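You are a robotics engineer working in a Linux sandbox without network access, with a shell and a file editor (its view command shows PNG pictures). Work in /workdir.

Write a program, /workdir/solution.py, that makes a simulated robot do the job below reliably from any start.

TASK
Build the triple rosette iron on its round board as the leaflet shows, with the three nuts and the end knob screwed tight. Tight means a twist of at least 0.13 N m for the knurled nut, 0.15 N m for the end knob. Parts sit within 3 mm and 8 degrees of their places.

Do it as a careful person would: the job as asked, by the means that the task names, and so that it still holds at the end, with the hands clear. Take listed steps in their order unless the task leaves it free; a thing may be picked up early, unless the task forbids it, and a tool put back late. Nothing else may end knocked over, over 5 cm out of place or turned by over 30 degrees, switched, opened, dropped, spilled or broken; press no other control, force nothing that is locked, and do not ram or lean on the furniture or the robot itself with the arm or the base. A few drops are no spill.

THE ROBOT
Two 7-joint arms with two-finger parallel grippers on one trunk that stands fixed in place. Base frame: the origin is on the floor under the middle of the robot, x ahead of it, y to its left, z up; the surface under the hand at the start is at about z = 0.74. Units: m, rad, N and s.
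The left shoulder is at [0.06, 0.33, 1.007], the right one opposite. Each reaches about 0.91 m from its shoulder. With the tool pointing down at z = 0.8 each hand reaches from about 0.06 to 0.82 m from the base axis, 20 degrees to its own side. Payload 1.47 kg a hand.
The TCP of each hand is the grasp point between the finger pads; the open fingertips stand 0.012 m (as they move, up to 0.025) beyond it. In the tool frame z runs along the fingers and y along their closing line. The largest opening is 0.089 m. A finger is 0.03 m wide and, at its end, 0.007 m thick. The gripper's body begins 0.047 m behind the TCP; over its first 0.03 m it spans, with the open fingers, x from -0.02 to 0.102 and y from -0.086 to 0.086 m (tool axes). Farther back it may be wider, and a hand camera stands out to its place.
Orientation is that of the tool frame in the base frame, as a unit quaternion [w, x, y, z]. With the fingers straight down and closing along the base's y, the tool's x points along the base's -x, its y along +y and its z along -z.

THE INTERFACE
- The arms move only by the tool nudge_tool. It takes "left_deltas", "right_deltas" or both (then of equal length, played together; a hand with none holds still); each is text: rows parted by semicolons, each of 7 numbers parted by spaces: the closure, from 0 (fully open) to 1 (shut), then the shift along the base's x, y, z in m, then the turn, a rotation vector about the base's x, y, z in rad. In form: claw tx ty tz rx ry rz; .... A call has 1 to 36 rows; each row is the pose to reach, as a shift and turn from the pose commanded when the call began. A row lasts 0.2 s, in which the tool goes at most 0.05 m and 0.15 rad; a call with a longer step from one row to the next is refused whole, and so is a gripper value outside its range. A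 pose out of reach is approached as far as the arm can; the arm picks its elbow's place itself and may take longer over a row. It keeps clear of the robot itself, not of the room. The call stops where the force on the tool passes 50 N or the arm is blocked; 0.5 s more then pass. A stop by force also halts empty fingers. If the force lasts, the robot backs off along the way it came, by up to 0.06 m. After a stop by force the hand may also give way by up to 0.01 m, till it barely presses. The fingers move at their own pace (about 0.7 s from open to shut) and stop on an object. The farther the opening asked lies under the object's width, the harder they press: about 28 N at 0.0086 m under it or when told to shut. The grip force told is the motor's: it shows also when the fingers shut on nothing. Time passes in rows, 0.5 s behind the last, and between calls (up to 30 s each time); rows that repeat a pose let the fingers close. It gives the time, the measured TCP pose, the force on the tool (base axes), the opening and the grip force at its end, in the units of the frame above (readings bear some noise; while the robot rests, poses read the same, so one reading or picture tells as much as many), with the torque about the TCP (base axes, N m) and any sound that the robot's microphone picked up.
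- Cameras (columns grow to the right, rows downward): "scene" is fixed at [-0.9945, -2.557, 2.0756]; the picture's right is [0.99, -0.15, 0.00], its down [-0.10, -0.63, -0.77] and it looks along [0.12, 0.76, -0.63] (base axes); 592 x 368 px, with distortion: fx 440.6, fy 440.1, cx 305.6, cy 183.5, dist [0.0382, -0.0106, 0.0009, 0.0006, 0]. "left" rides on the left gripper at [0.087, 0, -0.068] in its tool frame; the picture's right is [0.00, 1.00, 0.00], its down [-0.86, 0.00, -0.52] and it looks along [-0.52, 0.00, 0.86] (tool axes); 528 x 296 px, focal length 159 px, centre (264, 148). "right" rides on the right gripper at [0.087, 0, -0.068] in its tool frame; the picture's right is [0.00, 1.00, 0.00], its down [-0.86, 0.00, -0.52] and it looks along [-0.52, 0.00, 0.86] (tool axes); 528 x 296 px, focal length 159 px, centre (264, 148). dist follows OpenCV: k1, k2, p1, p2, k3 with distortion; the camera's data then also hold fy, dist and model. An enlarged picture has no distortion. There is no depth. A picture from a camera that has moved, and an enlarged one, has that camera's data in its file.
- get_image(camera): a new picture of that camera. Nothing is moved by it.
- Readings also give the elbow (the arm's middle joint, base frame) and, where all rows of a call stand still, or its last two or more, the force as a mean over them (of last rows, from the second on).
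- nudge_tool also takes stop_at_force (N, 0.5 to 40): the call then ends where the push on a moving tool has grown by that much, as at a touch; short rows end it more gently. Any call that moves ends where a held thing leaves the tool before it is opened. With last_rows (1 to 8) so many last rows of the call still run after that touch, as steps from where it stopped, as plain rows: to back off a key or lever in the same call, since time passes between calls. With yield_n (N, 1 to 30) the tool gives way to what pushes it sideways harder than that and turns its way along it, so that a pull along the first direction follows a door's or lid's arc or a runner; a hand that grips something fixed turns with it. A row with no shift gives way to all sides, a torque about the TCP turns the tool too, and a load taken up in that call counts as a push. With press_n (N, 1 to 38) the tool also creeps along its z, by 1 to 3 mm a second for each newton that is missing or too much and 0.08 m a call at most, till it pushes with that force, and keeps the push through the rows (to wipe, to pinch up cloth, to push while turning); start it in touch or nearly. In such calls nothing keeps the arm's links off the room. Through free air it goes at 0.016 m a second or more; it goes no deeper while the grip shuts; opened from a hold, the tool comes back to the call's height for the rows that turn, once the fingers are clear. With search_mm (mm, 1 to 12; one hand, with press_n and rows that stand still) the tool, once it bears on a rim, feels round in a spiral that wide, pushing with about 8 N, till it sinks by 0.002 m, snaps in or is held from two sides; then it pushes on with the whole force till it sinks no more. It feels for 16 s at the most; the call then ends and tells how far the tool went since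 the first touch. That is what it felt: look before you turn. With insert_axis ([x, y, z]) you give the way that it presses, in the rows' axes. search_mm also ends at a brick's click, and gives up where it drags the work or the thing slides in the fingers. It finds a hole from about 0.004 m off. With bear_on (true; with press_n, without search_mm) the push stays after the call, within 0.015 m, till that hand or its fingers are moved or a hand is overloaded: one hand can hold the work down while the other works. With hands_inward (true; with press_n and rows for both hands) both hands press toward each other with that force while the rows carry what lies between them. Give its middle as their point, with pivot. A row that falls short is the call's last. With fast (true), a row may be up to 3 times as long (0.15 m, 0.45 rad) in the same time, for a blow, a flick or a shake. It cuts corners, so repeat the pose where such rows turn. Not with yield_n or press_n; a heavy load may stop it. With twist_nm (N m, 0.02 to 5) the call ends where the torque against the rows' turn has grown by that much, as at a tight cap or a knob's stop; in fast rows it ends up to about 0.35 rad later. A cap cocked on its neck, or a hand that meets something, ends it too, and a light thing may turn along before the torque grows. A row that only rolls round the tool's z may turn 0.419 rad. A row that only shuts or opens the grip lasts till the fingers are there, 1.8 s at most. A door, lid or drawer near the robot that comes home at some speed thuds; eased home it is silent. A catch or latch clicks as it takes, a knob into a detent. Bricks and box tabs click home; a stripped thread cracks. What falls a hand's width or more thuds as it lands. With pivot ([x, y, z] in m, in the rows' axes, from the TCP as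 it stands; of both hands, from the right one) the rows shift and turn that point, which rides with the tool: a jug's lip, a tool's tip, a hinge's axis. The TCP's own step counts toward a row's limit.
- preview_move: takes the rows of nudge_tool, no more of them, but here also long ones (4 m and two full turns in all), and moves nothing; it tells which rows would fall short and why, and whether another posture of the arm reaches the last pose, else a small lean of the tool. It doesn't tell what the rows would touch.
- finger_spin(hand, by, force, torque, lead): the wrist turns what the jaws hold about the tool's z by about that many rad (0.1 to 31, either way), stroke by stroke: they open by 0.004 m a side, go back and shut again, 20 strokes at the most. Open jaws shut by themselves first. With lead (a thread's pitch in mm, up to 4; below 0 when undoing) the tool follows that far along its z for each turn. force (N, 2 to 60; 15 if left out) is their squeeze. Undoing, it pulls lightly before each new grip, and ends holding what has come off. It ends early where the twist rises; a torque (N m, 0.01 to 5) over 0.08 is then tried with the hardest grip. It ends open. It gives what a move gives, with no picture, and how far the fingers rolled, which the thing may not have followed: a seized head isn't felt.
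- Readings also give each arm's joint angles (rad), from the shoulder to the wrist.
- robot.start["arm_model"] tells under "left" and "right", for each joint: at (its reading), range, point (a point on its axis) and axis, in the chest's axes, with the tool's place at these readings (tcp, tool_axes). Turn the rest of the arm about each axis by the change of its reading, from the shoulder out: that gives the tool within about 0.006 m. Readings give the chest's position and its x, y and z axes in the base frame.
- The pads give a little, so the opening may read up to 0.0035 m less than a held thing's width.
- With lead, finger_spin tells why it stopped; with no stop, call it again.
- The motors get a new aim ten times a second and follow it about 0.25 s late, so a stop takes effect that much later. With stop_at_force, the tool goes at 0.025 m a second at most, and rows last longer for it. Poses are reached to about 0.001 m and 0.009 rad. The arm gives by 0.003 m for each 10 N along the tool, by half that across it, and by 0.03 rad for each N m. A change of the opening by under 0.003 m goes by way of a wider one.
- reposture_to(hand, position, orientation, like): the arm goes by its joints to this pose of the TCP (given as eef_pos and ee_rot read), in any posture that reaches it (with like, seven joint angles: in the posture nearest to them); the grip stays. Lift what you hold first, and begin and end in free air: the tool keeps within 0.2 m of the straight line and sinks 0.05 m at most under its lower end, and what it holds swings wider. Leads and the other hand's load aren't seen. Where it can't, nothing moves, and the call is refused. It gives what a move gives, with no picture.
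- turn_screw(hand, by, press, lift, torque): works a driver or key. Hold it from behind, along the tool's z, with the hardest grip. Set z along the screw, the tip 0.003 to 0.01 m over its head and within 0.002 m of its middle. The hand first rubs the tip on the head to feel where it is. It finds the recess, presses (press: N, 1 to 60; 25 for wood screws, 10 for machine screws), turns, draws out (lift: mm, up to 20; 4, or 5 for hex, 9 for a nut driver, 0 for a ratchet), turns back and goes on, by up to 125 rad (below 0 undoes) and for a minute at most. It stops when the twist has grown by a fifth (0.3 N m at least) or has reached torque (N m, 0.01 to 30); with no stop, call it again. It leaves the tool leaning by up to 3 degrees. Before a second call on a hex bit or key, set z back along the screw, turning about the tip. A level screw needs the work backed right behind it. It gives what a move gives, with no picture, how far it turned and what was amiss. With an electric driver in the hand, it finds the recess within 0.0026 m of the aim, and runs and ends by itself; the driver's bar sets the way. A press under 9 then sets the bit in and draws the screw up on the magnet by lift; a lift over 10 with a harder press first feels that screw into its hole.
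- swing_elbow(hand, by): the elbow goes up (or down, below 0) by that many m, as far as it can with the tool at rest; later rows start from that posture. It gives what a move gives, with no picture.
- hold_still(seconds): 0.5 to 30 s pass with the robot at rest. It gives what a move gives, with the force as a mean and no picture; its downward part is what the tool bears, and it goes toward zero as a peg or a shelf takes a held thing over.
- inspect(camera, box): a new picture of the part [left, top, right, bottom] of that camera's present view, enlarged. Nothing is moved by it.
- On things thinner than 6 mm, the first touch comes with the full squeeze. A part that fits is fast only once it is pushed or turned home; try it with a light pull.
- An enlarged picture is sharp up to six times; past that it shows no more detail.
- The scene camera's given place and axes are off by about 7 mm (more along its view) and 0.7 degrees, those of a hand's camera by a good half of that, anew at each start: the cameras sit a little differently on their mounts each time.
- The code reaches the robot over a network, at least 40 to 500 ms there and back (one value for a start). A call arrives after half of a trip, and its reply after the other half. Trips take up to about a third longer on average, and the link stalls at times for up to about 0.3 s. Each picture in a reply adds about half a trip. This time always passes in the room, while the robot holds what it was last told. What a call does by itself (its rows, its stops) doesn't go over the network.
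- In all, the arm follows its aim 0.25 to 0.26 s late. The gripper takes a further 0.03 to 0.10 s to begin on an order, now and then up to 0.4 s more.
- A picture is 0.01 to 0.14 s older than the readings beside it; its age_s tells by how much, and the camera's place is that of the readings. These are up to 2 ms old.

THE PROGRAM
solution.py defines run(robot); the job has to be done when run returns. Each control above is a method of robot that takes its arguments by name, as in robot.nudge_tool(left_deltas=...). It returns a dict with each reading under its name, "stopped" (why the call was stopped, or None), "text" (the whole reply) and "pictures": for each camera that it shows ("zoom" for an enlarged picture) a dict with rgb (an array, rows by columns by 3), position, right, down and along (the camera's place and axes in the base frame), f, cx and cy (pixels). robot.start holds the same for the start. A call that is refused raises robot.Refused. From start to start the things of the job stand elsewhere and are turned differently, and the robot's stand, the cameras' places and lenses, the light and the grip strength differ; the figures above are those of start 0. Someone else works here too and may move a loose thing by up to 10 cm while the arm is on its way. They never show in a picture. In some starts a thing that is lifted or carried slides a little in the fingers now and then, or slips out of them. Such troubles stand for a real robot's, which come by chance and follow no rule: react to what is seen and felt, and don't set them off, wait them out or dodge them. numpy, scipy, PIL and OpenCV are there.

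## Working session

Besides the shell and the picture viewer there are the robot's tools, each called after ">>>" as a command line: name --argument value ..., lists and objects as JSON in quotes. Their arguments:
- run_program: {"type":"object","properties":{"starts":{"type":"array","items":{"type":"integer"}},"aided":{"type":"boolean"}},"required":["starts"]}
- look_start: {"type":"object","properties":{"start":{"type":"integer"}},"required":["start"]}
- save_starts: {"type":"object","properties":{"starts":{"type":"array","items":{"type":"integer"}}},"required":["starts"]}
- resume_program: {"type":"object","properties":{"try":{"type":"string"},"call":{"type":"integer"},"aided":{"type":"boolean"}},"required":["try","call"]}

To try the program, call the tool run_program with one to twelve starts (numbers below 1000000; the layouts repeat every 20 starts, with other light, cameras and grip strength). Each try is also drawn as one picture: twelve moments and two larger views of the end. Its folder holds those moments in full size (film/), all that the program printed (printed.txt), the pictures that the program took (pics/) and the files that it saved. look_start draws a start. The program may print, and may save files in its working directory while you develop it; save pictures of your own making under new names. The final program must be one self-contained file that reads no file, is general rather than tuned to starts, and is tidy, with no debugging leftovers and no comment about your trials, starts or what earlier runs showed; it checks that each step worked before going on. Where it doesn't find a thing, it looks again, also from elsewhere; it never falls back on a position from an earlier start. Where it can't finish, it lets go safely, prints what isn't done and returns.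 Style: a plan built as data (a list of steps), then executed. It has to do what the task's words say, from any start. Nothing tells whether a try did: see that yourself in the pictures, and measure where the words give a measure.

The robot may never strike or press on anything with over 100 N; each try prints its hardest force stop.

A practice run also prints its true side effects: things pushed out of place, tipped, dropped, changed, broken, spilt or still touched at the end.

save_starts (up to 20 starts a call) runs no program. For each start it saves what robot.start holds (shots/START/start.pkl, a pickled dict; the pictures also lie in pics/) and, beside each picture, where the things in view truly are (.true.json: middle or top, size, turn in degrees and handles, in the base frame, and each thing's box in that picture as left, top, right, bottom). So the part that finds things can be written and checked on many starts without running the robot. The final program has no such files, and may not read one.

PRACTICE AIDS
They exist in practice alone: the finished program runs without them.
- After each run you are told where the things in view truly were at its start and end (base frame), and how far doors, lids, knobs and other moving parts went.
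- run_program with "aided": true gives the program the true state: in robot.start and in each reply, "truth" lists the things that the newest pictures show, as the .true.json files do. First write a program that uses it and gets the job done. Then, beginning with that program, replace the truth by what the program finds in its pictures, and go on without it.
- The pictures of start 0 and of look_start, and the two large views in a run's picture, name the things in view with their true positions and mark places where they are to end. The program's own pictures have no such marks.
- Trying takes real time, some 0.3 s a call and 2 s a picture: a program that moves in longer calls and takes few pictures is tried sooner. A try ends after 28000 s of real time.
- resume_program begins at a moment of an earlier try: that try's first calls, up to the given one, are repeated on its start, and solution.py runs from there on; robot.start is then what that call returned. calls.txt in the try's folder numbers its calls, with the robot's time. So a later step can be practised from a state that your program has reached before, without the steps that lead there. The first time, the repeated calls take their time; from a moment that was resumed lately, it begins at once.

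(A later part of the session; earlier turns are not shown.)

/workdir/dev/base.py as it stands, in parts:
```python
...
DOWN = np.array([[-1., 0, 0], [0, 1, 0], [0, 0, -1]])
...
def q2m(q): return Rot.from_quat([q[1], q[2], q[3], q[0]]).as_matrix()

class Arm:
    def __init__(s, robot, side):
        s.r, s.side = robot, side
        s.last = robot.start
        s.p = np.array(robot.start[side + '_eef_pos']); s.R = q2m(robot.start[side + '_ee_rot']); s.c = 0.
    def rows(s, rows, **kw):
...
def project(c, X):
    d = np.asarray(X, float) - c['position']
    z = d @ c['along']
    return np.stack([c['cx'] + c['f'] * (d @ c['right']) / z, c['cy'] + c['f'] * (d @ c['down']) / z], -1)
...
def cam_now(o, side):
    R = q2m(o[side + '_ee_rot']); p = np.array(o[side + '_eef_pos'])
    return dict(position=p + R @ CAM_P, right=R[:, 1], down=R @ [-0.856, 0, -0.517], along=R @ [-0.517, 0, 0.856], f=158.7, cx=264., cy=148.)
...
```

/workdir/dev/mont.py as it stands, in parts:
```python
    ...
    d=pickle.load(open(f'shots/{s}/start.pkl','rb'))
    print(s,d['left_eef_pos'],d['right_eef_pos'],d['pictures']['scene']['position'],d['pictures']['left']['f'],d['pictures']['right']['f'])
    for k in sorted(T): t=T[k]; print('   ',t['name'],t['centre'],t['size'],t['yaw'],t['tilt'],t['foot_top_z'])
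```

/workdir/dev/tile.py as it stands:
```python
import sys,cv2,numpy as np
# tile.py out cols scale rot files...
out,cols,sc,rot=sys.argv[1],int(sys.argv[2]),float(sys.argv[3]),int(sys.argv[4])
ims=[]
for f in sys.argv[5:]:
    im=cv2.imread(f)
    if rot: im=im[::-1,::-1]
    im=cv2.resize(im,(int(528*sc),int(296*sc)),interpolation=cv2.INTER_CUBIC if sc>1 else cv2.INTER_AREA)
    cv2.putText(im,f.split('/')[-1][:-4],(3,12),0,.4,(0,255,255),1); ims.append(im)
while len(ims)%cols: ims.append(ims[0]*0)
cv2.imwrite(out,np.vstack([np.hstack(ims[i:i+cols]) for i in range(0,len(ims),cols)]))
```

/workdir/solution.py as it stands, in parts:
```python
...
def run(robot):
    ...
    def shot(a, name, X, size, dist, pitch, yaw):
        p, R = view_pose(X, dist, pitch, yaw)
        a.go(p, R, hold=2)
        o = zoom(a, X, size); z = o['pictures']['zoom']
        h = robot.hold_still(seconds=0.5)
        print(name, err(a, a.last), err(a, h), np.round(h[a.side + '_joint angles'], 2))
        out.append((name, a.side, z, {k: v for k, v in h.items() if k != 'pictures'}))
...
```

View /workdir/dev/t.png

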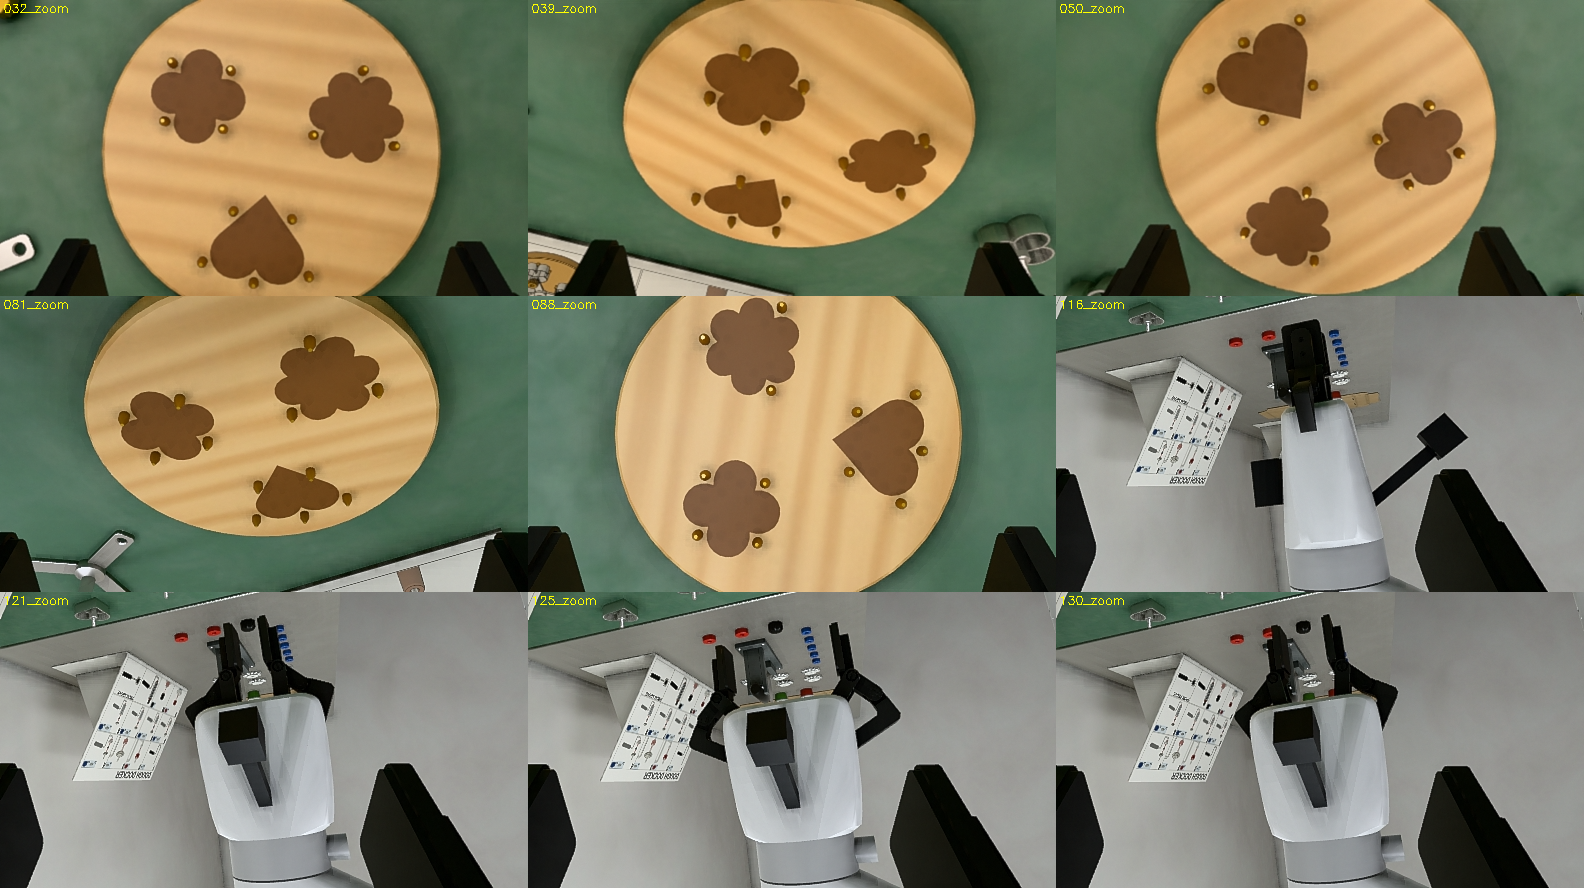

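```bash
cd /workdir
cat > dev/fit0.py <<'E'
import sys; sys.path.insert(0,'dev')
from base import *
from scipy.ndimage import map_coordinates, gaussian_filter
from scipy.optimize import least_squares
def petals(n,a,r,ph=0,m=10):
    h=np.pi/n; t=a*np.cos(h)+np.sqrt(r*r-(a*np.sin(h))**2)
    lim=np.arctan2(t*np.sin(h),t*np.cos(h)-a)*0.8
    P=[];N=[]
    for k in range(n):
        c=ph+2*np.pi*k/n; u=c+np.linspace(-lim,lim,m); nn=np.c_[np.cos(u),np.sin(u)]
        P.append(a*np.array([np.cos(c),np.sin(c)])+r*nn);N.append(nn)
    return np.vstack(P),np.vstack(N)
def heart(cx,cy,r,tip,m=16):
    d=np.array([-tip-cx,-cy]); D=np.linalg.norm(d); a=np.arctan2(d[1],d[0])%(2*np.pi)-np.arccos(r/D)
    u=np.linspace(-np.arcsin(min(cy/r,1))*0.75,a,m); nn=np.c_[np.cos(u),np.sin(u)]; P=np.array([cx,cy])+r*nn
    s=np.linspace(0.1,0.92,m-4)[:,None]; Q=P[-1]*(1-s)+np.array([-tip,0])*s
    P=np.vstack([P,Q]); nn=np.vstack([nn,np.repeat(nn[-1:],len(Q),0)])
    return np.vstack([P,P*[1,-1]]),np.vstack([nn,nn*[1,-1]])
def r2(a): return np.array([[np.cos(a),-np.sin(a)],[np.sin(a),np.cos(a)]])
def board(g):
    P=[];N=[]
    for k,(p,n) in enumerate([heart(*g[1:5]),petals(6,g[5],g[6],g[7]),petals(4,g[8],g[9],g[10],14)]):
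        R=r2(k*2*np.pi/3); P.append((p+[g[0],0])@R.T); N.append(n@R.T)
    return np.vstack(P),np.vstack(N)
def corr(c,x):
    M=np.c_[c['right'],c['down'],c['along']]; u,_,vt=np.linalg.svd(M); M=u@vt
    M2=M@Rot.from_rotvec(x[3:6]).as_matrix(); f=1+(x[6] if len(x)>6 else 0)
    return dict(c,position=c['position']+M@x[:3],right=M2[:,0],down=M2[:,1],along=M2[:,2],f=c['f']*f)
def edges(g,uv,n,w,pol=1):
    s=np.arange(-w,w+.01,.5); pts=uv[:,None]+n[:,None]*s[None,:,None]
    v=map_coordinates(g,[pts[...,1]-.5,pts[...,0]-.5],order=3,cval=np.nan,prefilter=False)
    d=pol*(v[:,2:]-v[:,:-2]); d=np.nan_to_num(d); i=np.clip(d.argmax(1),1,d.shape[1]-2); k=np.arange(len(i))
    a,b,c=d[k,i-1],d[k,i],d[k,i+1]; off=np.clip(.5*(a-c)/np.minimum(a-2*b+c,-1e-9),-1,1)
    return uv+n*(s[i+1]+off*.5)[:,None],b
if __name__=='__main__':
    D=[d for d in pickle.load(open('runs/005_start4/shots2.pkl','rb')) if d[0]=='board']
    G=[gaussian_filter(d[2]['rgb'][...,0].astype(float),.7) for d in D]
    x=np.r_[0.545,0.104,0.758,np.radians(-7),np.zeros(14),0.057,0.009,0.013,0.0155,0.028,0.018,0.0095,0,0.016,0.013,np.pi/4]
    x[18+7]=0; x[18+10]=np.radians(30)
    def model(x,i):
        P,N=board(x[18:]); R=r2(x[3]); X=np.c_[P@R.T+x[:2],np.full(len(P),x[2])]; X2=X+np.c_[N@R.T,0*X[:,0]]*1e-4
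        c=corr(D[i][2],x[4:11] if D[i][1]=='left' else x[11:18]); uv=project(c,X); 
        T=project(c,X+np.c_[(N@R.T)[:,::-1]*[-1,1],0*X[:,0]]*1e-4)-uv; n=T[:,::-1]*[1,-1]; n/=np.linalg.norm(n,axis=1)[:,None]
        n*=np.sign(((project(c,X2)-uv)*n).sum(1))[:,None]
        return uv,n
    for w in (14,12,10,8,6,4,3,2,2):
        E=[]
        for i in range(len(D)):
            uv,n=model(x,i); e,s=edges(G[i],uv,n,w); E.append((e,n,s>12))
        free=np.ones(len(x),bool); free[[10,17]]=w<3
        def res(y):
            z=x.copy(); z[free]=y
            return np.concatenate([((model(z,i)[0]-E[i][0])*E[i][1]).sum(1)[E[i][2]] for i in range(len(D))])
        r=least_squares(res,x[free],loss='soft_l1' if w>4 else 'cauchy',f_scale=w/6,x_scale=1e-3,max_nfev=8); x[free]=r.x
        print(w,np.median(abs(r.fun)))
        if w<=3:
            print(np.round(x[:4],5),'\n',np.round(x[4:11]*1e3,2),np.round(x[11:18]*1e3,2),'\n',np.round(x[18:]*1e3,2))
    ims=[]
    for i in range(len(D)):
        def res(y):
            z=x.copy(); z[[0,1,2,3]]+=y
            return ((model(z,i)[0]-E[i][0])*E[i][1]).sum(1)[E[i][2]]
        r=least_squares(res,np.zeros(4),loss='cauchy',f_scale=.3,x_scale=1e-3); print(i,D[i][1],np.round(r.x*1e3,2),np.round(np.median(abs(r.fun)),3))
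        im=cv2.resize(D[i][2]['rgb'][...,::-1],None,fx=2,fy=2)
        for p in model(x,i)[0]: cv2.circle(im,(int(p[0]*2),int(p[1]*2)),1,(255,0,0),-1)
        ims.append(im)
    cv2.imwrite('dev/t.png',np.vstack([ims[0],ims[14]])); np.save('dev/cal4.npy',x)
E
python3 dev/fit0.py
```

```text
14 1.787451173628389
12 0.6854965908340085
10 0.6463377693186352
8 0.6392165006488582
6 0.6211266510002607
4 0.5437882931811537
3 0.5016230635723965
[ 0.54553  0.10393  0.7616  -0.12194] 
 [ -0.74  -2.64 -10.6   -0.66  -7.58  -9.73   0.  ] [ 1.24  6.28 -3.77  1.87  2.56 -4.73  0.  ] 
 [ 5.4230000e+01  7.5100000e+00  1.2900000e+01  1.4940000e+01
  2.9180000e+01 -1.4803483e+05  1.4805999e+05  6.3000000e-01
  1.5540000e+01  1.2370000e+01  5.2365000e+02]
2 0.41348814449149696
[ 0.54523  0.10411  0.7616  -0.12186] 
 [ -1.22  -2.31 -10.98   0.11  -5.48  -9.92   0.65] [  1.03   7.13   0.57   5.22   2.64  -5.55 -17.28] 
 [ 5.4370000e+01  7.5500000e+00  1.2920000e+01  1.4960000e+01
  2.9170000e+01 -1.7045564e+05  1.7048092e+05 -1.9000000e-01
  1.5600000e+01  1.2400000e+01  5.2391000e+02]
2 0.3654858820158667
[ 0.54507  0.10417  0.76159 -0.12114] 
 [ -1.51  -2.07 -10.5    0.76  -4.14 -10.65  -1.96] [  0.91   7.79   1.14   7.45   2.69  -6.47 -20.74] 
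 [ 5.4440000e+01  7.5600000e+00  1.2920000e+01  1.4980000e+01
  2.9180000e+01 -2.0123030e+05  2.0125563e+05  4.0000000e-01
  1.5640000e+01  1.2410000e+01  5.2410000e+02]
0 left [-0.21 -0.06 -0.01 -0.08] 0.084
1 left [-0.61  0.21  0.83 -0.74] 0.112
2 left [-0.62 -0.17  0.67 -1.18] 0.159
3 left [-0.34 -0.14  0.22  1.27] 0.116
4 left [-0.03 -0.05  0.05 -0.09] 0.084
5 left [ 0.05  0.21 -0.05  0.26] 0.104
6 left [-0.08  0.07 -0.01 -0.33] 0.108
7 left [-0.31  0.03  0.22 -0.01] 0.077
8 left [-0.15  0.37  0.22 -0.27] 0.102
9 left [-0.25  0.17 -0.93  0.77] 0.113
10 left [-0.07  0.05  0.31  0.71] 0.121
11 right [ 0.04 -0.04  0.17 -0.52] 0.172
12 right [ 1.07 -1.04 -0.32  0.45] 0.165
13 right [ 0.63 -1.14 -0.66  5.13] 0.227
14 right [ 0.24 -0.97 -0.72 -1.4 ] 0.184
15 right [ 0.32 -0.34  0.09  0.47] 0.138
16 right [ 0.22 -0.24 -0.98  0.17] 0.217
17 right [-0.4  -0.03 -1.76  2.85] 0.25
18 right [ 1.13 -0.05  0.22  0.52] 0.132
19 right [ 1.06 -0.29 -0.49  0.89] 0.192
20 right [ 1.09 -0.07 -1.13  1.42] 0.183
21 right [-0.02 -0.02  0.02  0.97] 0.166
```

View /workdir/dev/t.png

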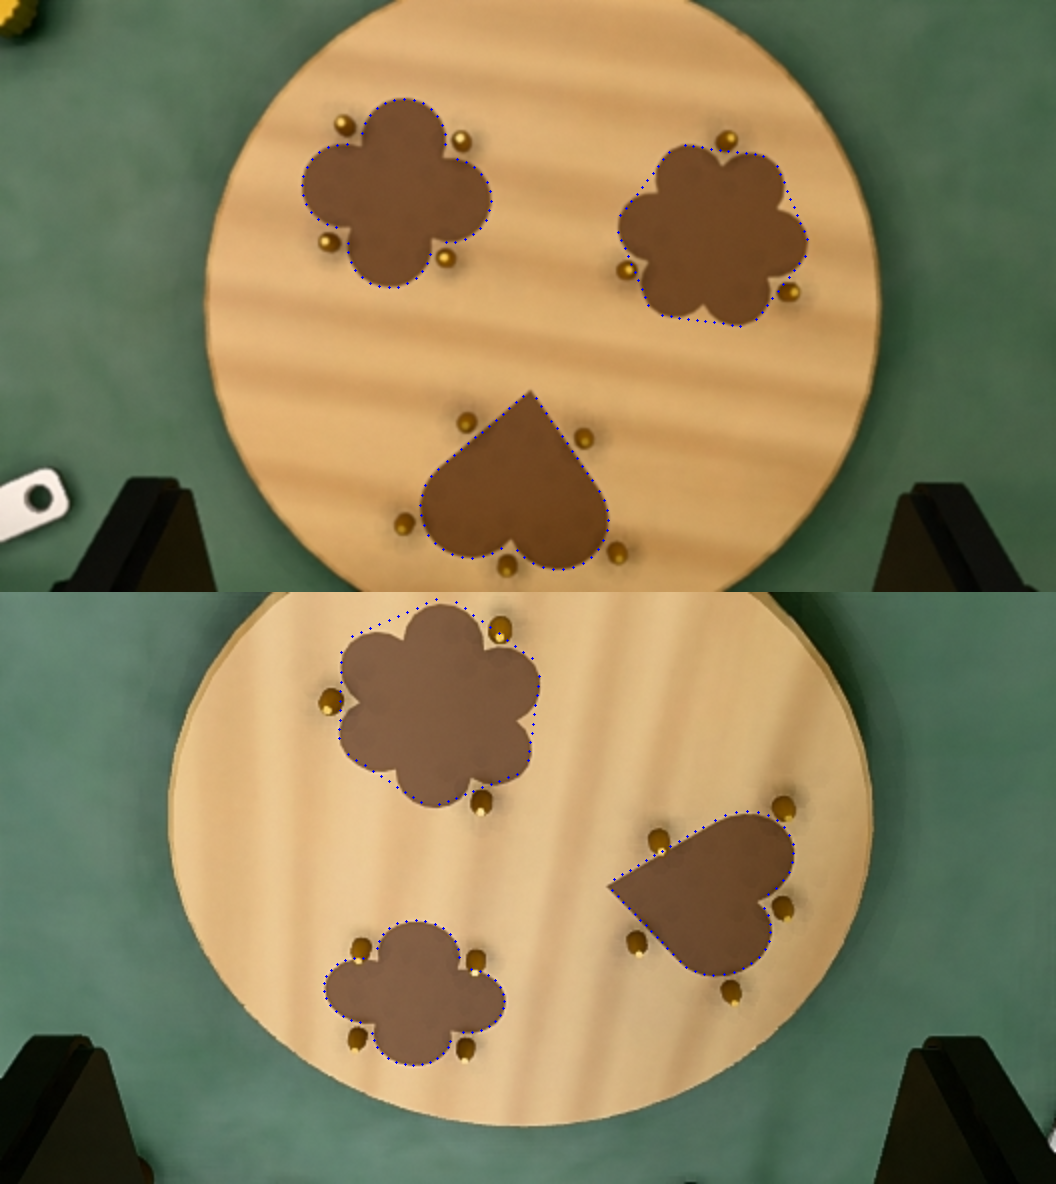

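```bash
cd /workdir; python3 - <<'E'
s=open('dev/fit0.py').read()
s=s.replace("x[18+7]=0;","x[18+7]=np.radians(30);").replace("0.057,0.009,0.013,0.0155,0.028,0.018,0.0095,0,0.016,0.013","0.055,0.0075,0.013,0.015,0.029,0.0175,0.0098,0,0.0156,0.0124")
s=s.replace("r=least_squares(res,x[free],loss='soft_l1' if w>4 else 'cauchy',f_scale=w/6,x_scale=1e-3,max_nfev=8); x[free]=r.x","r=gn(res,x[free],w/4); x[free]=r.x")
s=s.replace("if __name__","""class O: pass
def gn(f,x,sc,n=4):
    x=np.array(x,float)
    for _ in range(n):
        r=f(x); J=np.stack([(f(x+1e-6*e)-r)/1e-6 for e in np.eye(len(x))],1); w=1/(1+(r/sc)**2)
        x-=np.linalg.solve((J.T*w)@J+1e-3*np.eye(len(x)),(J.T*w)@r)
    o=O(); o.x=x; o.fun=f(x); return o
if __name__""")
s=s.replace("free[[10,17]]=w<3","free[[10,17]]=False").replace("(14,12,10,8,6,4,3,2,2)","(14,10,6,4,2.5,2)").replace("r=least_squares(res,np.zeros(4),loss='cauchy',f_scale=.3,x_scale=1e-3)","r=gn(res,np.zeros(4),.3)")
s=s.replace("from scipy.optimize import least_squares","np.set_printoptions(suppress=True,linewidth=160)")
open('dev/fit0.py','w').write(s)
E
python3 dev/fit0.py
```

```text
14 0.7454044559172766
10 0.5298403209005078
6 0.4964367429644652
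4 0.4778672313245734
2.5 0.4494063593488402
[ 0.54542  0.10398  0.76164 -0.12248] 
 [-1.08 -2.56 -9.97 -0.71 -6.3  -8.78  0.  ] [ 1.3   6.76 -4.22  3.5   2.18 -5.18  0.  ] 
 [ 54.22   7.53  12.89  14.91  29.14  17.96  10.   523.67  15.56  12.35 524.37]
2 0.42060104353881506
[ 0.54536  0.10403  0.76162 -0.12252] 
 [ -1.14  -2.51 -10.18  -0.57  -5.97  -8.7    0.  ] [ 1.19  7.06 -4.54  4.61  2.38 -5.29  0.  ] 
 [ 54.27   7.51  12.9   14.93  29.16  17.98  10.01 523.84  15.57  12.37 524.45]
0 left [-0.56 -0.07 -0.02 -0.63] 0.078
1 left [-0.93  0.26  0.6  -0.92] 0.173
2 left [-0.85 -0.19  0.46 -1.99] 0.185
3 left [-0.55 -0.14  0.13 -0.01] 0.107
4 left [-0.2  -0.    0.05 -0.76] 0.068
5 left [-0.08  0.31 -0.08 -0.86] 0.086
6 left [-0.18  0.24 -0.07 -1.56] 0.078
7 left [-0.48  0.27  0.17 -0.74] 0.066
8 left [-0.46  0.63  0.11 -1.95] 0.115
9 left [-0.26  0.4  -0.74 -0.8 ] 0.102
10 left [-0.2   0.01  0.28 -0.53] 0.118
11 right [ 0.02 -0.11  0.25 -0.57] 0.123
12 right [ 0.41 -0.75  0.59 -0.14] 0.121
13 right [ 0.39 -0.59 -0.15  0.42] 0.239
14 right [ 0.07 -0.48  0.03  1.41] 0.195
15 right [ 0.23 -0.31  0.67  0.79] 0.116
16 right [ 0.26 -0.05  0.12  0.64] 0.16
17 right [ 0.33 -0.02 -0.25  1.05] 0.228
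18 right [ 0.88 -0.18  0.34  1.12] 0.098
19 right [ 0.75 -0.5  -0.18  2.23] 0.197
20 right [ 1.02 -0.05 -0.62  0.92] 0.165
21 right [ 0.23 -0.3  -0.46  0.45] 0.14
```

```bash
cd /workdir; cat > dev/fit1.py <<'E'
import sys; sys.path.insert(0,'dev')
from fit0 import *
D=[d for d in pickle.load(open('runs/005_start4/shots2.pkl','rb')) if d[0]=='board']
G=[gaussian_filter(d[2]['rgb'][...,0].astype(float),.7) for d in D]
x0=np.load('dev/cal4.npy')
st=pickle.load(open('shots/4/start.pkl','rb'))
def fk(m,q):
    R=np.eye(3);t=np.zeros(3)
    for a,p,d in zip(m['axis'],m['point'],np.array(q)-m['at']):
        a=np.array(a)/np.linalg.norm(a); Q=Rot.from_rotvec(a*d).as_matrix(); t=t+R@(p-Q@p); R=R@Q
    return R@m['tcp']+t,R@np.array(m['tool_axes']).T
for d in D[::2]:
    s=d[1];h=d[3];p,R=fk(st['arm_model'][s],h[s+'_joint angles']); C=np.array(h['chest axes']).T
    c=d[2];M=np.c_[c['right'],c['down'],c['along']];Rt=q2m(h[s+'_ee_rot'])
    print(s,np.round((C@p+h['chest position']-h[s+'_eef_pos'])*1e3,1),np.round((c['position']-h[s+'_eef_pos'])@Rt*1e3,1),np.round(Rt.T@M,3).ravel()[[0,1,2,5,6]])
for side,o in(('left',4),('right',11)):
  for mode in (0,1,2):
    I=[i for i in range(len(D)) if D[i][1]==side]
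    x=np.r_[x0[:4],x0[o:o+7],0,0,0,0,0]
    def model(x,i):
        P,N=board(x0[18:]); R=r2(x[3]); Q=P@R.T*(1+x[11]); X=np.c_[Q+x[:2],x[2]+Q@x[12:14]]
        c=corr(D[i][2],x[4:11]); c['cx']+=x[14]*c['f']; c['cy']+=x[15]*c['f'];uv=project(c,X); 
        T=project(c,X+np.c_[(N@R.T)[:,::-1]*[-1,1],0*X[:,0]]*1e-4)-uv; n=T[:,::-1]*[1,-1]; n/=np.linalg.norm(n,axis=1)[:,None]
        n*=np.sign(((project(c,X+np.c_[N@R.T,0*X[:,0]]*1e-4)-uv)*n).sum(1))[:,None]
        return uv,n
    free=np.ones(len(x),bool); free[10]=mode>0; free[14:]=mode>1; free[12:14]=mode>1
    for w in (4,3,3,2):
        E={}
        for i in I:
            uv,n=model(x,i); e,s=edges(G[i],uv,n,w); E[i]=(e,n,s>12)
        def res(y):
            z=x.copy(); z[free]=y
            return np.concatenate([((model(z,i)[0]-E[i][0])*E[i][1]).sum(1)[E[i][2]] for i in I])
        r=gn(res,x[free],w/3); x[free]=r.x
    print(side,mode,np.round(np.median(abs(r.fun)),3),np.round(x*1e3,1))
    if mode==1:
      for i in I:
        def res(y):
            z=x.copy(); z[[0,1,2,3]]+=y
            return ((model(z,i)[0]-E[i][0])*E[i][1]).sum(1)[E[i][2]]
        r=gn(res,np.zeros(4),.3); print('  ',np.round(r.x*1e3,2),np.round(np.median(abs(r.fun)),3))
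E
python3 dev/fit1.py
```

```text
left [-0.4 -0.4 -0.3] [ 87.1   0.1 -67.8] [-0.001 -0.855 -0.519 -0.001  0.001]
left [ 0.6 -0.3  0.2] [ 87.   0. -68.] [-0.    -0.855 -0.519 -0.001  0.001]
left [-0.1 -0.4 -0.3] [ 86.5   0.3 -67.8] [-0.001 -0.856 -0.516 -0.003  0.002]
left [ 0.2 -0.   0.3] [ 86.3  -0.1 -68.1] [-0.    -0.857 -0.515  0.002 -0.002]
left [ 0.2  0.5 -0.3] [ 86.9  -0.3 -68. ] [ 0.    -0.856 -0.518  0.002 -0.002]
left [-0.4  0.2  0.3] [ 86.7   0.7 -68. ] [-0.    -0.855 -0.519 -0.003  0.003]
right [-0.3  0.6 -0.1] [ 86.1  -0.4 -68. ] [-0.001 -0.855 -0.519 -0.002  0.002]
right [-0.1  0.1  0.1] [ 86.3   0.5 -67.4] [ 0.001 -0.855 -0.518  0.003 -0.003]
right [-0.1 -0.5 -1. ] [ 86.6   0.6 -67.3] [ 0.    -0.856 -0.517  0.001 -0.001]
right [ 0.4 -0.6 -0.1] [ 87.3   0.6 -67.2] [ 0.001 -0.857 -0.515  0.001 -0.   ]
right [ 0.5 -0.6 -1.1] [ 87.3   0.2 -67.5] [-0.    -0.857 -0.515 -0.     0.   ]
left 0 0.175 [ 544.9  104.3  761.5 -125.1   -1.7   -2.    -9.8    1.1   -3.    -6.5    0.    -0.4    0.     0.     0.     0. ]
left 1 0.167 [ 544.9  104.3  761.6 -125.7   -1.8   -1.9   -9.9    1.3   -3.1   -5.9  -10.7   10.3    0.     0.     0.     0. ]
   [-0.05 -0.11 -0.11 -0.19] 0.06
   [-0.27  0.11  0.55  0.06] 0.143
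   [-0.25 -0.1   0.4   0.18] 0.109
   [-0.19 -0.03 -0.03  0.93] 0.073
   [ 0.09 -0.1  -0.06 -0.31] 0.062
   [ 0.1   0.18 -0.2   0.14] 0.076
   [-0.15 -0.   -0.2   0.03] 0.108
   [-0.2  -0.09  0.08 -0.27] 0.075
   [ 0.01  0.16  0.09 -0.55] 0.088
   [-0.17  0.03 -0.89  0.64] 0.094
   [0.1  0.12 0.05 0.88] 0.08
left 2 0.166 [ 544.9  104.3  761.7 -124.    -1.8   -2.    -9.6    5.8   -3.9   -7.8  -16.4   14.3    3.4   -1.3   -0.8   -4.7]
right 0 0.155 [ 546.   103.6  761.7 -125.1    2.3    4.7   -2.4   -3.7   -0.1   -2.2    0.    -5.7    0.     0.     0.     0. ]
right 1 0.154 [ 546.   103.6  761.7 -125.1    2.3    4.7   -3.    -3.7   -0.1   -2.1    1.9   -5.6    0.     0.     0.     0. ]
   [ 0.07  0.01 -0.08 -0.06] 0.086
   [-0.34  0.04  0.78  0.2 ] 0.087
   [-0.32  0.29  0.48 -0.18] 0.082
   [-0.14  0.02 -0.02 -0.52] 0.096
   [-0.03 -0.02  0.09  0.15] 0.08
   [-0.17  0.03 -0.3  -0.25] 0.104
   [-0.2  -0.04 -0.48 -0.06] 0.117
   [ 0.06 -0.09 -0.01  0.52] 0.098
   [-0.36  0.07 -0.45  0.93] 0.13
   [-0.03  0.2  -0.6  -0.09] 0.113
   [-0.06  0.09  0.31 -0.33] 0.086
right 2 0.145 [ 546.   103.6  761.6 -125.1    2.3    4.6   -3.    -7.6    0.2   -2.     2.2   -6.1    3.    -1.1    0.2    3.7]
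```

```bash
cd /workdir; sed -e 's/^for d in D\[::2\]:/for d in D: d[2].update({k:v for k,v in cam_now(d[3],d[1]).items() if k in ("position","right","down","along")})\nfor d in []:/' -e 's/for mode in (0,1,2)/for mode in (1,)/' dev/fit1.py > dev/fit2.py; python3 dev/fit2.py; python3 - <<'E'
import json,glob,numpy as np
for f in sorted(glob.glob('/workdir/runs/003_start4/pics/00[3-9]*.json')): print(open(f).read()[:170])
E
```

```text
left 1 0.148 [ 544.7  104.3  761.  -130.8   -0.9   -2.    -8.2    0.1   -6.3   -1.7   -3.1   -1.3    0.     0.     0.     0. ]
   [ 0.04  0.01 -0.19  0.64] 0.068
   [-0.27  0.06 -0.15 -1.42] 0.082
   [0.03 0.17 0.25 0.08] 0.085
   [ 0.07 -0.03  0.2  -1.44] 0.094
   [0.   0.02 0.15 0.35] 0.061
   [ 0.12 -0.09 -0.05 -0.11] 0.083
   [-0.14  0.14 -0.02  0.73] 0.075
   [-0.1  -0.18 -0.07  0.  ] 0.084
   [-0.01 -0.   -0.04 -0.19] 0.072
   [ 0.08 -0.07  0.08 -0.38] 0.085
   [ 0.1  -0.14 -0.1   0.37] 0.073
right 1 0.193 [ 544.8  104.3  761.1 -124.1    1.7    3.9   -2.3   -6.4    1.8   -3.     1.4   -3.7    0.     0.     0.     0. ]
   [-0.11 -0.09  0.5  -0.48] 0.088
   [-0.02  0.12  0.01  0.81] 0.098
   [ 0.25  0.06 -0.12  0.37] 0.087
   [-0.35 -0.18  0.1  -0.54] 0.077
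   [ 0.02 -0.06 -0.06  0.54] 0.074
   [ 0.36 -0.08  0.13  0.08] 0.09
   [ 0.07  0.   -0.2   1.07] 0.075
   [-0.05  0.05 -0.01 -0.38] 0.086
   [ 0.16  0.05 -0.2  -1.81] 0.089
   [-0.16 -0.    0.07  0.52] 0.085
   [-0.12 -0.23 -0.43 -0.47] 0.085
{"position": [0.4918, 0.0406, 1.0363], "right": [-0.0021, 1.0, -0.0019], "down": [0.4122, 0.0027, 0.9111], "along": [0.9111, 0.0011, -0.4122], "f": 158.7, "cx": 264.0, "c
{"position": [0.4918, 0.0406, 1.0362], "right": [-0.0021, 1.0, -0.002], "down": [0.4118, 0.0027, 0.9113], "along": [0.9113, 0.001, -0.4118], "f": 223.7, "cx": 262.6, "cy"
{"position": [0.4918, 0.0407, 1.0362], "right": [-0.0022, 1.0, -0.002], "down": [0.4118, 0.0028, 0.9112], "along": [0.9112, 0.0011, -0.4118], "f": 521.9, "cx": 474.5, "cy
{"position": [0.4918, 0.0407, 1.0362], "right": [-0.0022, 1.0, -0.0021], "down": [0.4119, 0.0029, 0.9112], "along": [0.9112, 0.0012, -0.4119], "f": 521.9, "cx": 63.4, "cy
{"position": [0.4918, 0.0407, 1.0363], "right": [-0.0022, 1.0, -0.0021], "down": [0.4119, 0.0029, 0.9112], "along": [0.9112, 0.0011, -0.4119], "f": 521.9, "cx": 474.5, "c
{"position": [0.4918, 0.0407, 1.0363], "right": [-0.0022, 1.0, -0.0021], "down": [0.4119, 0.0029, 0.9112], "along": [0.9112, 0.0012, -0.4119], "f": 521.9, "cx": 63.4, "cy
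```

```bash
cd /workdir
cat > dev/fit3.py <<'E'
import sys; sys.path.insert(0,'dev')
from fit0 import *
CAL={'left':np.array([-0.9,-2.,-8.2,0.1,-6.3,-1.7,-3.1])*1e-3,'right':np.array([1.7,3.9,-2.3,-6.4,1.8,-3.,1.4])*1e-3}
S=pickle.load(open('runs/004_start4/shots1.pkl','rb'))
def cam(i):
    n,z,o=S[i]; side='left' if i<10 else 'right'
    c=dict(z); c.update({k:v for k,v in cam_now(o,side).items() if k in ("position","right","down","along")})
    return corr(c,CAL[side])
def ring(x,y,z,r,n=40):
    a=np.linspace(0,2*np.pi,n,endpoint=False); return np.c_[x+r*np.cos(a),y+r*np.sin(a),z+0*a]
def tri(obs):
    A=0;b=0
    for i,u,v in obs:
        c=cam(i); d=c['along']+c['right']*(u-c['cx'])/c['f']+c['down']*(v-c['cy'])/c['f']; d/=np.linalg.norm(d)
        M=np.eye(3)-np.outer(d,d); A=A+M; b=b+M@c['position']
    return np.linalg.solve(A,b)
def show(items,out='dev/t.png',k=3,W=500):
    ims=[]
    for i,ctr,pts in items:
        c=cam(i); im=cv2.resize(c['rgb'][...,::-1],None,fx=k,fy=k,interpolation=cv2.INTER_CUBIC)
        for P in pts:
            for p in project(c,P): cv2.circle(im,(int(p[0]*k*16-8),int(p[1]*k*16-8)),16,(0,0,255),-1,cv2.LINE_AA,4)
        u=project(c,ctr)*k; ims.append(cv2.getRectSubPix(im,(W,W),(float(u[0]),float(u[1]))))
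    n=1500//W
    while len(ims)%n: ims.append(ims[0]*0)
    cv2.imwrite(out,np.vstack([np.hstack(ims[j:j+n]) for j in range(0,len(ims),n)]))
if __name__=='__main__':
    print('flower stud',tri([(0,276,159),(1,803-528,231)]),'hub',tri([(0,276,159.5),(1,803-528,182)]),'notch',tri([(0,279,80),(1,806-528,110)]),tri([(0,274,238),(1,800-528,212)]))
    print('clover stud',tri([(2,1331-1056,159),(3,272,527-296)]),'hub',tri([(2,1331-1056,159),(3,272,479-296)]))
    print('nut top',tri([(8,1336-1056,760-592),(9,274,1072-888)]))
    for a,b in (((673,968),(1221,921)),((866,990),(1376,934)),((748,1141),(1273,1010)),((774,1048),(1294,1005)),((827,1131),(1306,1168))):
        print('stem',tri([(10,a[0]-528,a[1]-888),(11,b[0]-1056,b[1]-888)]))
    print('grip',tri([(12,257,1312-1184),(13,802-528,1416-1184)]))
    print('guard',tri([(15,256,1620-1480),(16,786-528,1612-1480)]))
E
python3 dev/fit3.py
```

```text
flower stud [0.4351012  0.32010143 0.77777201] hub [0.43516182 0.32009501 0.76281583] notch [0.41413795 0.32080377 0.75643497] [0.45567984 0.31945544 0.75845172]
clover stud [0.55982429 0.30672851 0.77775014] hub [0.56016847 0.3067449  0.76291125]
nut top [0.36306226 0.13211498 0.75435777]
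stem [ 0.5958802  -0.14621482  0.74276078]
stem [ 0.6063462  -0.05278003  0.74258398]
stem [ 0.68153943 -0.10870108  0.74351759]
stem [ 0.62666651 -0.10255491  0.78099444]
stem [ 0.62854432 -0.10299241  0.88335598]
grip [ 0.39198009 -0.03788487  0.81926654]
guard [ 0.41327484 -0.35075853  0.75360738]
```

```bash
cd /workdir; cat > dev/fit4.py <<'E'
import sys; sys.path.insert(0,'dev')
from fit3 import *
def fitgeo(name,views,model,x,ws=(8,5,3,2),ch=lambda im:im.mean(2)):
    G={i:gaussian_filter(ch(cam(i)['rgb'].astype(float)),.7) for i in views}; C={i:cam(i) for i in views}
    def pr(x,i):
        P,N,pol=model(x); c=C[i]; uv=project(c,P); T=project(c,P+np.c_[-N[:,1],N[:,0],0*P[:,0]]*1e-4)-uv
        n=T[:,::-1]*[1,-1]; n/=np.linalg.norm(n,axis=1)[:,None]; n*=np.sign(((project(c,P+np.c_[N,0*P[:,0]]*1e-4)-uv)*n).sum(1))[:,None]
        return uv,n*np.reshape(pol,(-1,1))
    for w in ws:
        E={}
        for i in views:
            uv,n=pr(x,i); e,s=edges(G[i],uv,n,w); E[i]=(e,n,s>5)
        r=gn(lambda y:np.concatenate([((pr(y,i)[0]-E[i][0])*E[i][1]).sum(1)[E[i][2]] for i in views]),x,w/4); x=r.x
    print(name,np.round(np.median(abs(r.fun)),2),np.round(x*1e3,2)); return x
def mould(n):
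    def m(x):
        P,N=petals(n,x[4],x[5],x[3],14); t=x[6]/2
        return np.c_[np.vstack([P+N*t,P-N*t])+x[:2],np.full(2*len(P),x[2])],np.vstack([N,N]),np.repeat([-1,1],len(P))
    return m
def circ(x):
    P=ring(*x); return P,(P[:,:2]-x[:2])/x[3],-np.ones(len(P))
def circi(x):
    P,N,p=circ(x); return P,N,-p
fl=fitgeo('flower',[0,1],mould(6),np.array([.4351,.3201,.7565,np.radians(28),.018,.0095,.0013]))
cl=fitgeo('clover',[2,3],mould(4),np.array([.56,.3067,.7565,np.radians(14),.016,.0125,.0013]))
hub=fitgeo('hub',[0,1],circ,np.array([.4351,.3201,.7628,.0058]),(3,2))
nut=fitgeo('nut',[8,9],circ,np.array([.3631,.1321,.7545,.011]),ch=lambda im:im[...,0])
gt=fitgeo('griptop',[12,13],circ,np.array([.392,-.0379,.8195,.0105]),ch=lambda im:im[...,2])
gh=fitgeo('griphole',[12,13],circi,np.array([.392,-.0379,.8195,.0052]),(3,2),ch=lambda im:im[...,2])
gd=fitgeo('guard',[15,16],circ,np.array([.4135,-.3505,.742,.024]),ch=lambda im:im[...,0])
H=np.array([[0.5958802,-0.14621482],[0.6063462,-0.05278003],[0.68153943,-0.10870108]]); sc=H.mean(0); print(sc,np.linalg.norm(H-sc,axis=1))
def stem(x):
    P=[];N=[];pol=[]
    for k in range(3):
        R=r2(x[3]+k*2*np.pi/3); s=np.linspace(.016,.056,10); a=np.linspace(0,2*np.pi,12,endpoint=False); e=np.linspace(-.003,.003,3)
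        p=np.vstack([np.c_[s,0*s+x[4]],np.c_[s,0*s-x[4]],np.c_[0*e+x[5],e],np.c_[x[6]+x[7]*np.cos(a),x[7]*np.sin(a)]])
        n=np.vstack([np.c_[0*s,0*s+1],np.c_[0*s,0*s-1],np.c_[0*e+1,0*e],-np.c_[np.cos(a),np.sin(a)]])
        P.append(p@R.T+x[:2]);N.append(n@R.T)
    P=np.vstack(P); return np.c_[P,np.full(len(P),x[2])],np.vstack(N),-np.ones(len(P))
stx=fitgeo('stem',[10,11],stem,np.array([*sc,.743,np.radians(-6),.007,.062,.054,.004]))
R=lambda c,l:[ring(c[0],c[1],.74+z/1e3,r/1e3) for r,z in l]
show([(1,[*fl[:2],.76],[mould(6)(fl)[0]]+R(fl,[(5.8,23),(3,37),(2.2,38)])),
 (9,[*nut[:2],.748],R(nut,[(11,14.5),(11,4),(4,14.5),(7,0)])),
 (15,[*gd[:2],.745],R(gd,[(24,2.5),(9,13.6),(5.5,14),(9,2.5)])),
 (14,[.481,-.29,.75],R([.481,-.29],[(14,0),(14,16),(9,21)])),
 (13,[.392,-.038,.80],R(gt,[(10.5,80),(13.5,40),(12.5,60),(5.2,80)])),
 (11,[*sc,.78],[stem(stx)[0]]+R(sc,[(10,12),(6.5,41),(4,70)]))])
E
python3 dev/fit4.py
```

```text
flower 0.15 [435.18 320.09 756.74 485.43  17.86  10.14   1.66]
clover 0.31 [560.01 306.8  756.96 245.53  15.53  12.47   1.66]
hub 0.43 [435.33 320.11 762.99   6.4 ]
nut 0.64 [363.15 132.13 754.5   11.03]
griptop 0.13 [391.7  -37.82 820.09  11.46]
griphole 0.12 [391.73 -37.81 820.19   5.78]
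guard 0.19 [ 413.84 -350.5   742.06   23.65]
[ 0.62792194 -0.10256531] [0.05414751 0.05425944 0.05396742]
stem 0.19 [ 628.27 -102.29  742.8  -111.36    7.95   62.04   54.16    4.42]
```

View /workdir/dev/t.png

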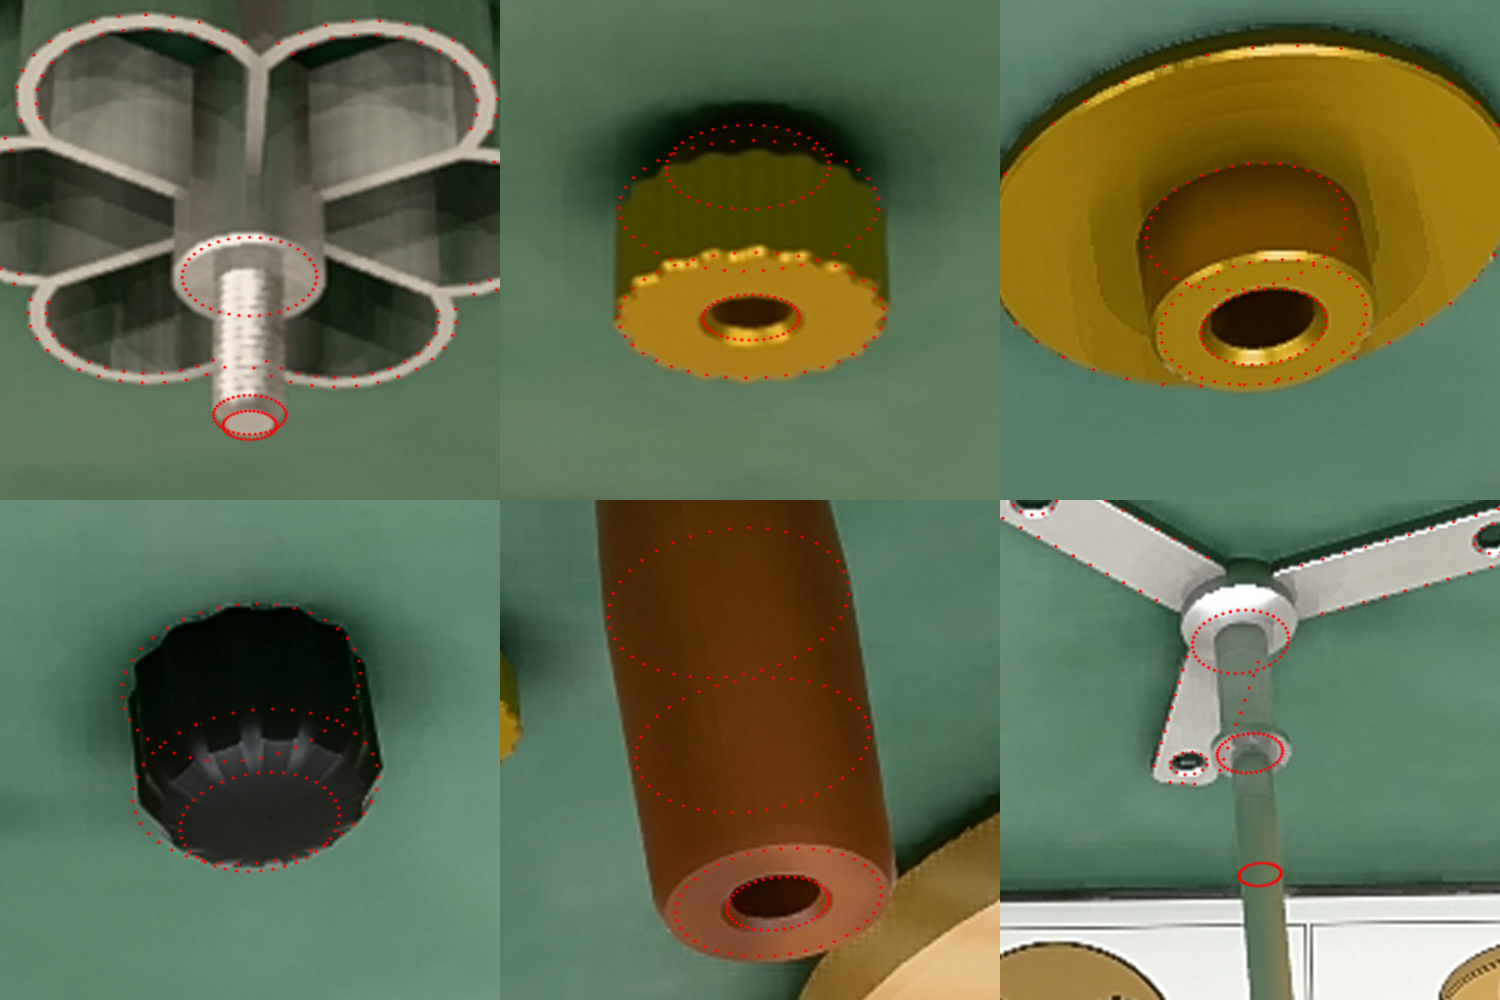

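```bash
cd /workdir
cat > dev/fit5.py <<'E'
import sys; sys.path.insert(0,'dev')
from fit3 import *
D=[d for d in pickle.load(open('runs/005_start4/shots2.pkl','rb')) if d[0]=='gripper']
ims=[]
for k,ax in((0,0),(1,1),(2,1)):
    _,s,z,o=D[k]; c=dict(z); c.update({k:v for k,v in cam_now(o,s).items() if k in ("position","right","down","along")}); c=corr(c,CAL[s])
    R=q2m(o['left_ee_rot']); p=np.array(o['left_eef_pos'])
    a,b=np.meshgrid(np.arange(-.11,.11,.0005),np.arange(-.2,.04,.0005))
    uv=project(c,p+a[...,None]*R[:,ax]+b[...,None]*R[:,2]).astype(np.float32)-.5
    im=cv2.remap(c['rgb'][...,::-1],uv[...,0],uv[...,1],cv2.INTER_CUBIC)
    for t in range(-100,101,20): cv2.line(im,(220+2*t,0),(220+2*t,480),(0,0,255) if t==0 else (0,200,255),1); cv2.putText(im,str(t),(222+2*t,475),0,.35,(0,0,255))
    for t in range(-180,30,20): cv2.line(im,(0,400+2*t),(440,400+2*t),(0,0,255) if t==0 else (0,200,255),1); cv2.putText(im,str(t),(0,398+2*t),0,.35,(0,0,255))
    ims.append(im); print((c['position']-p)@R)
cv2.imwrite('dev/t.png',np.hstack(ims))
E
python3 dev/fit5.py
```

```text
[ 0.04394577 -0.35123902 -0.11277043]
[ 0.35319749  0.04670037 -0.11312952]
[ 0.34773485  0.04531401 -0.11221316]
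```

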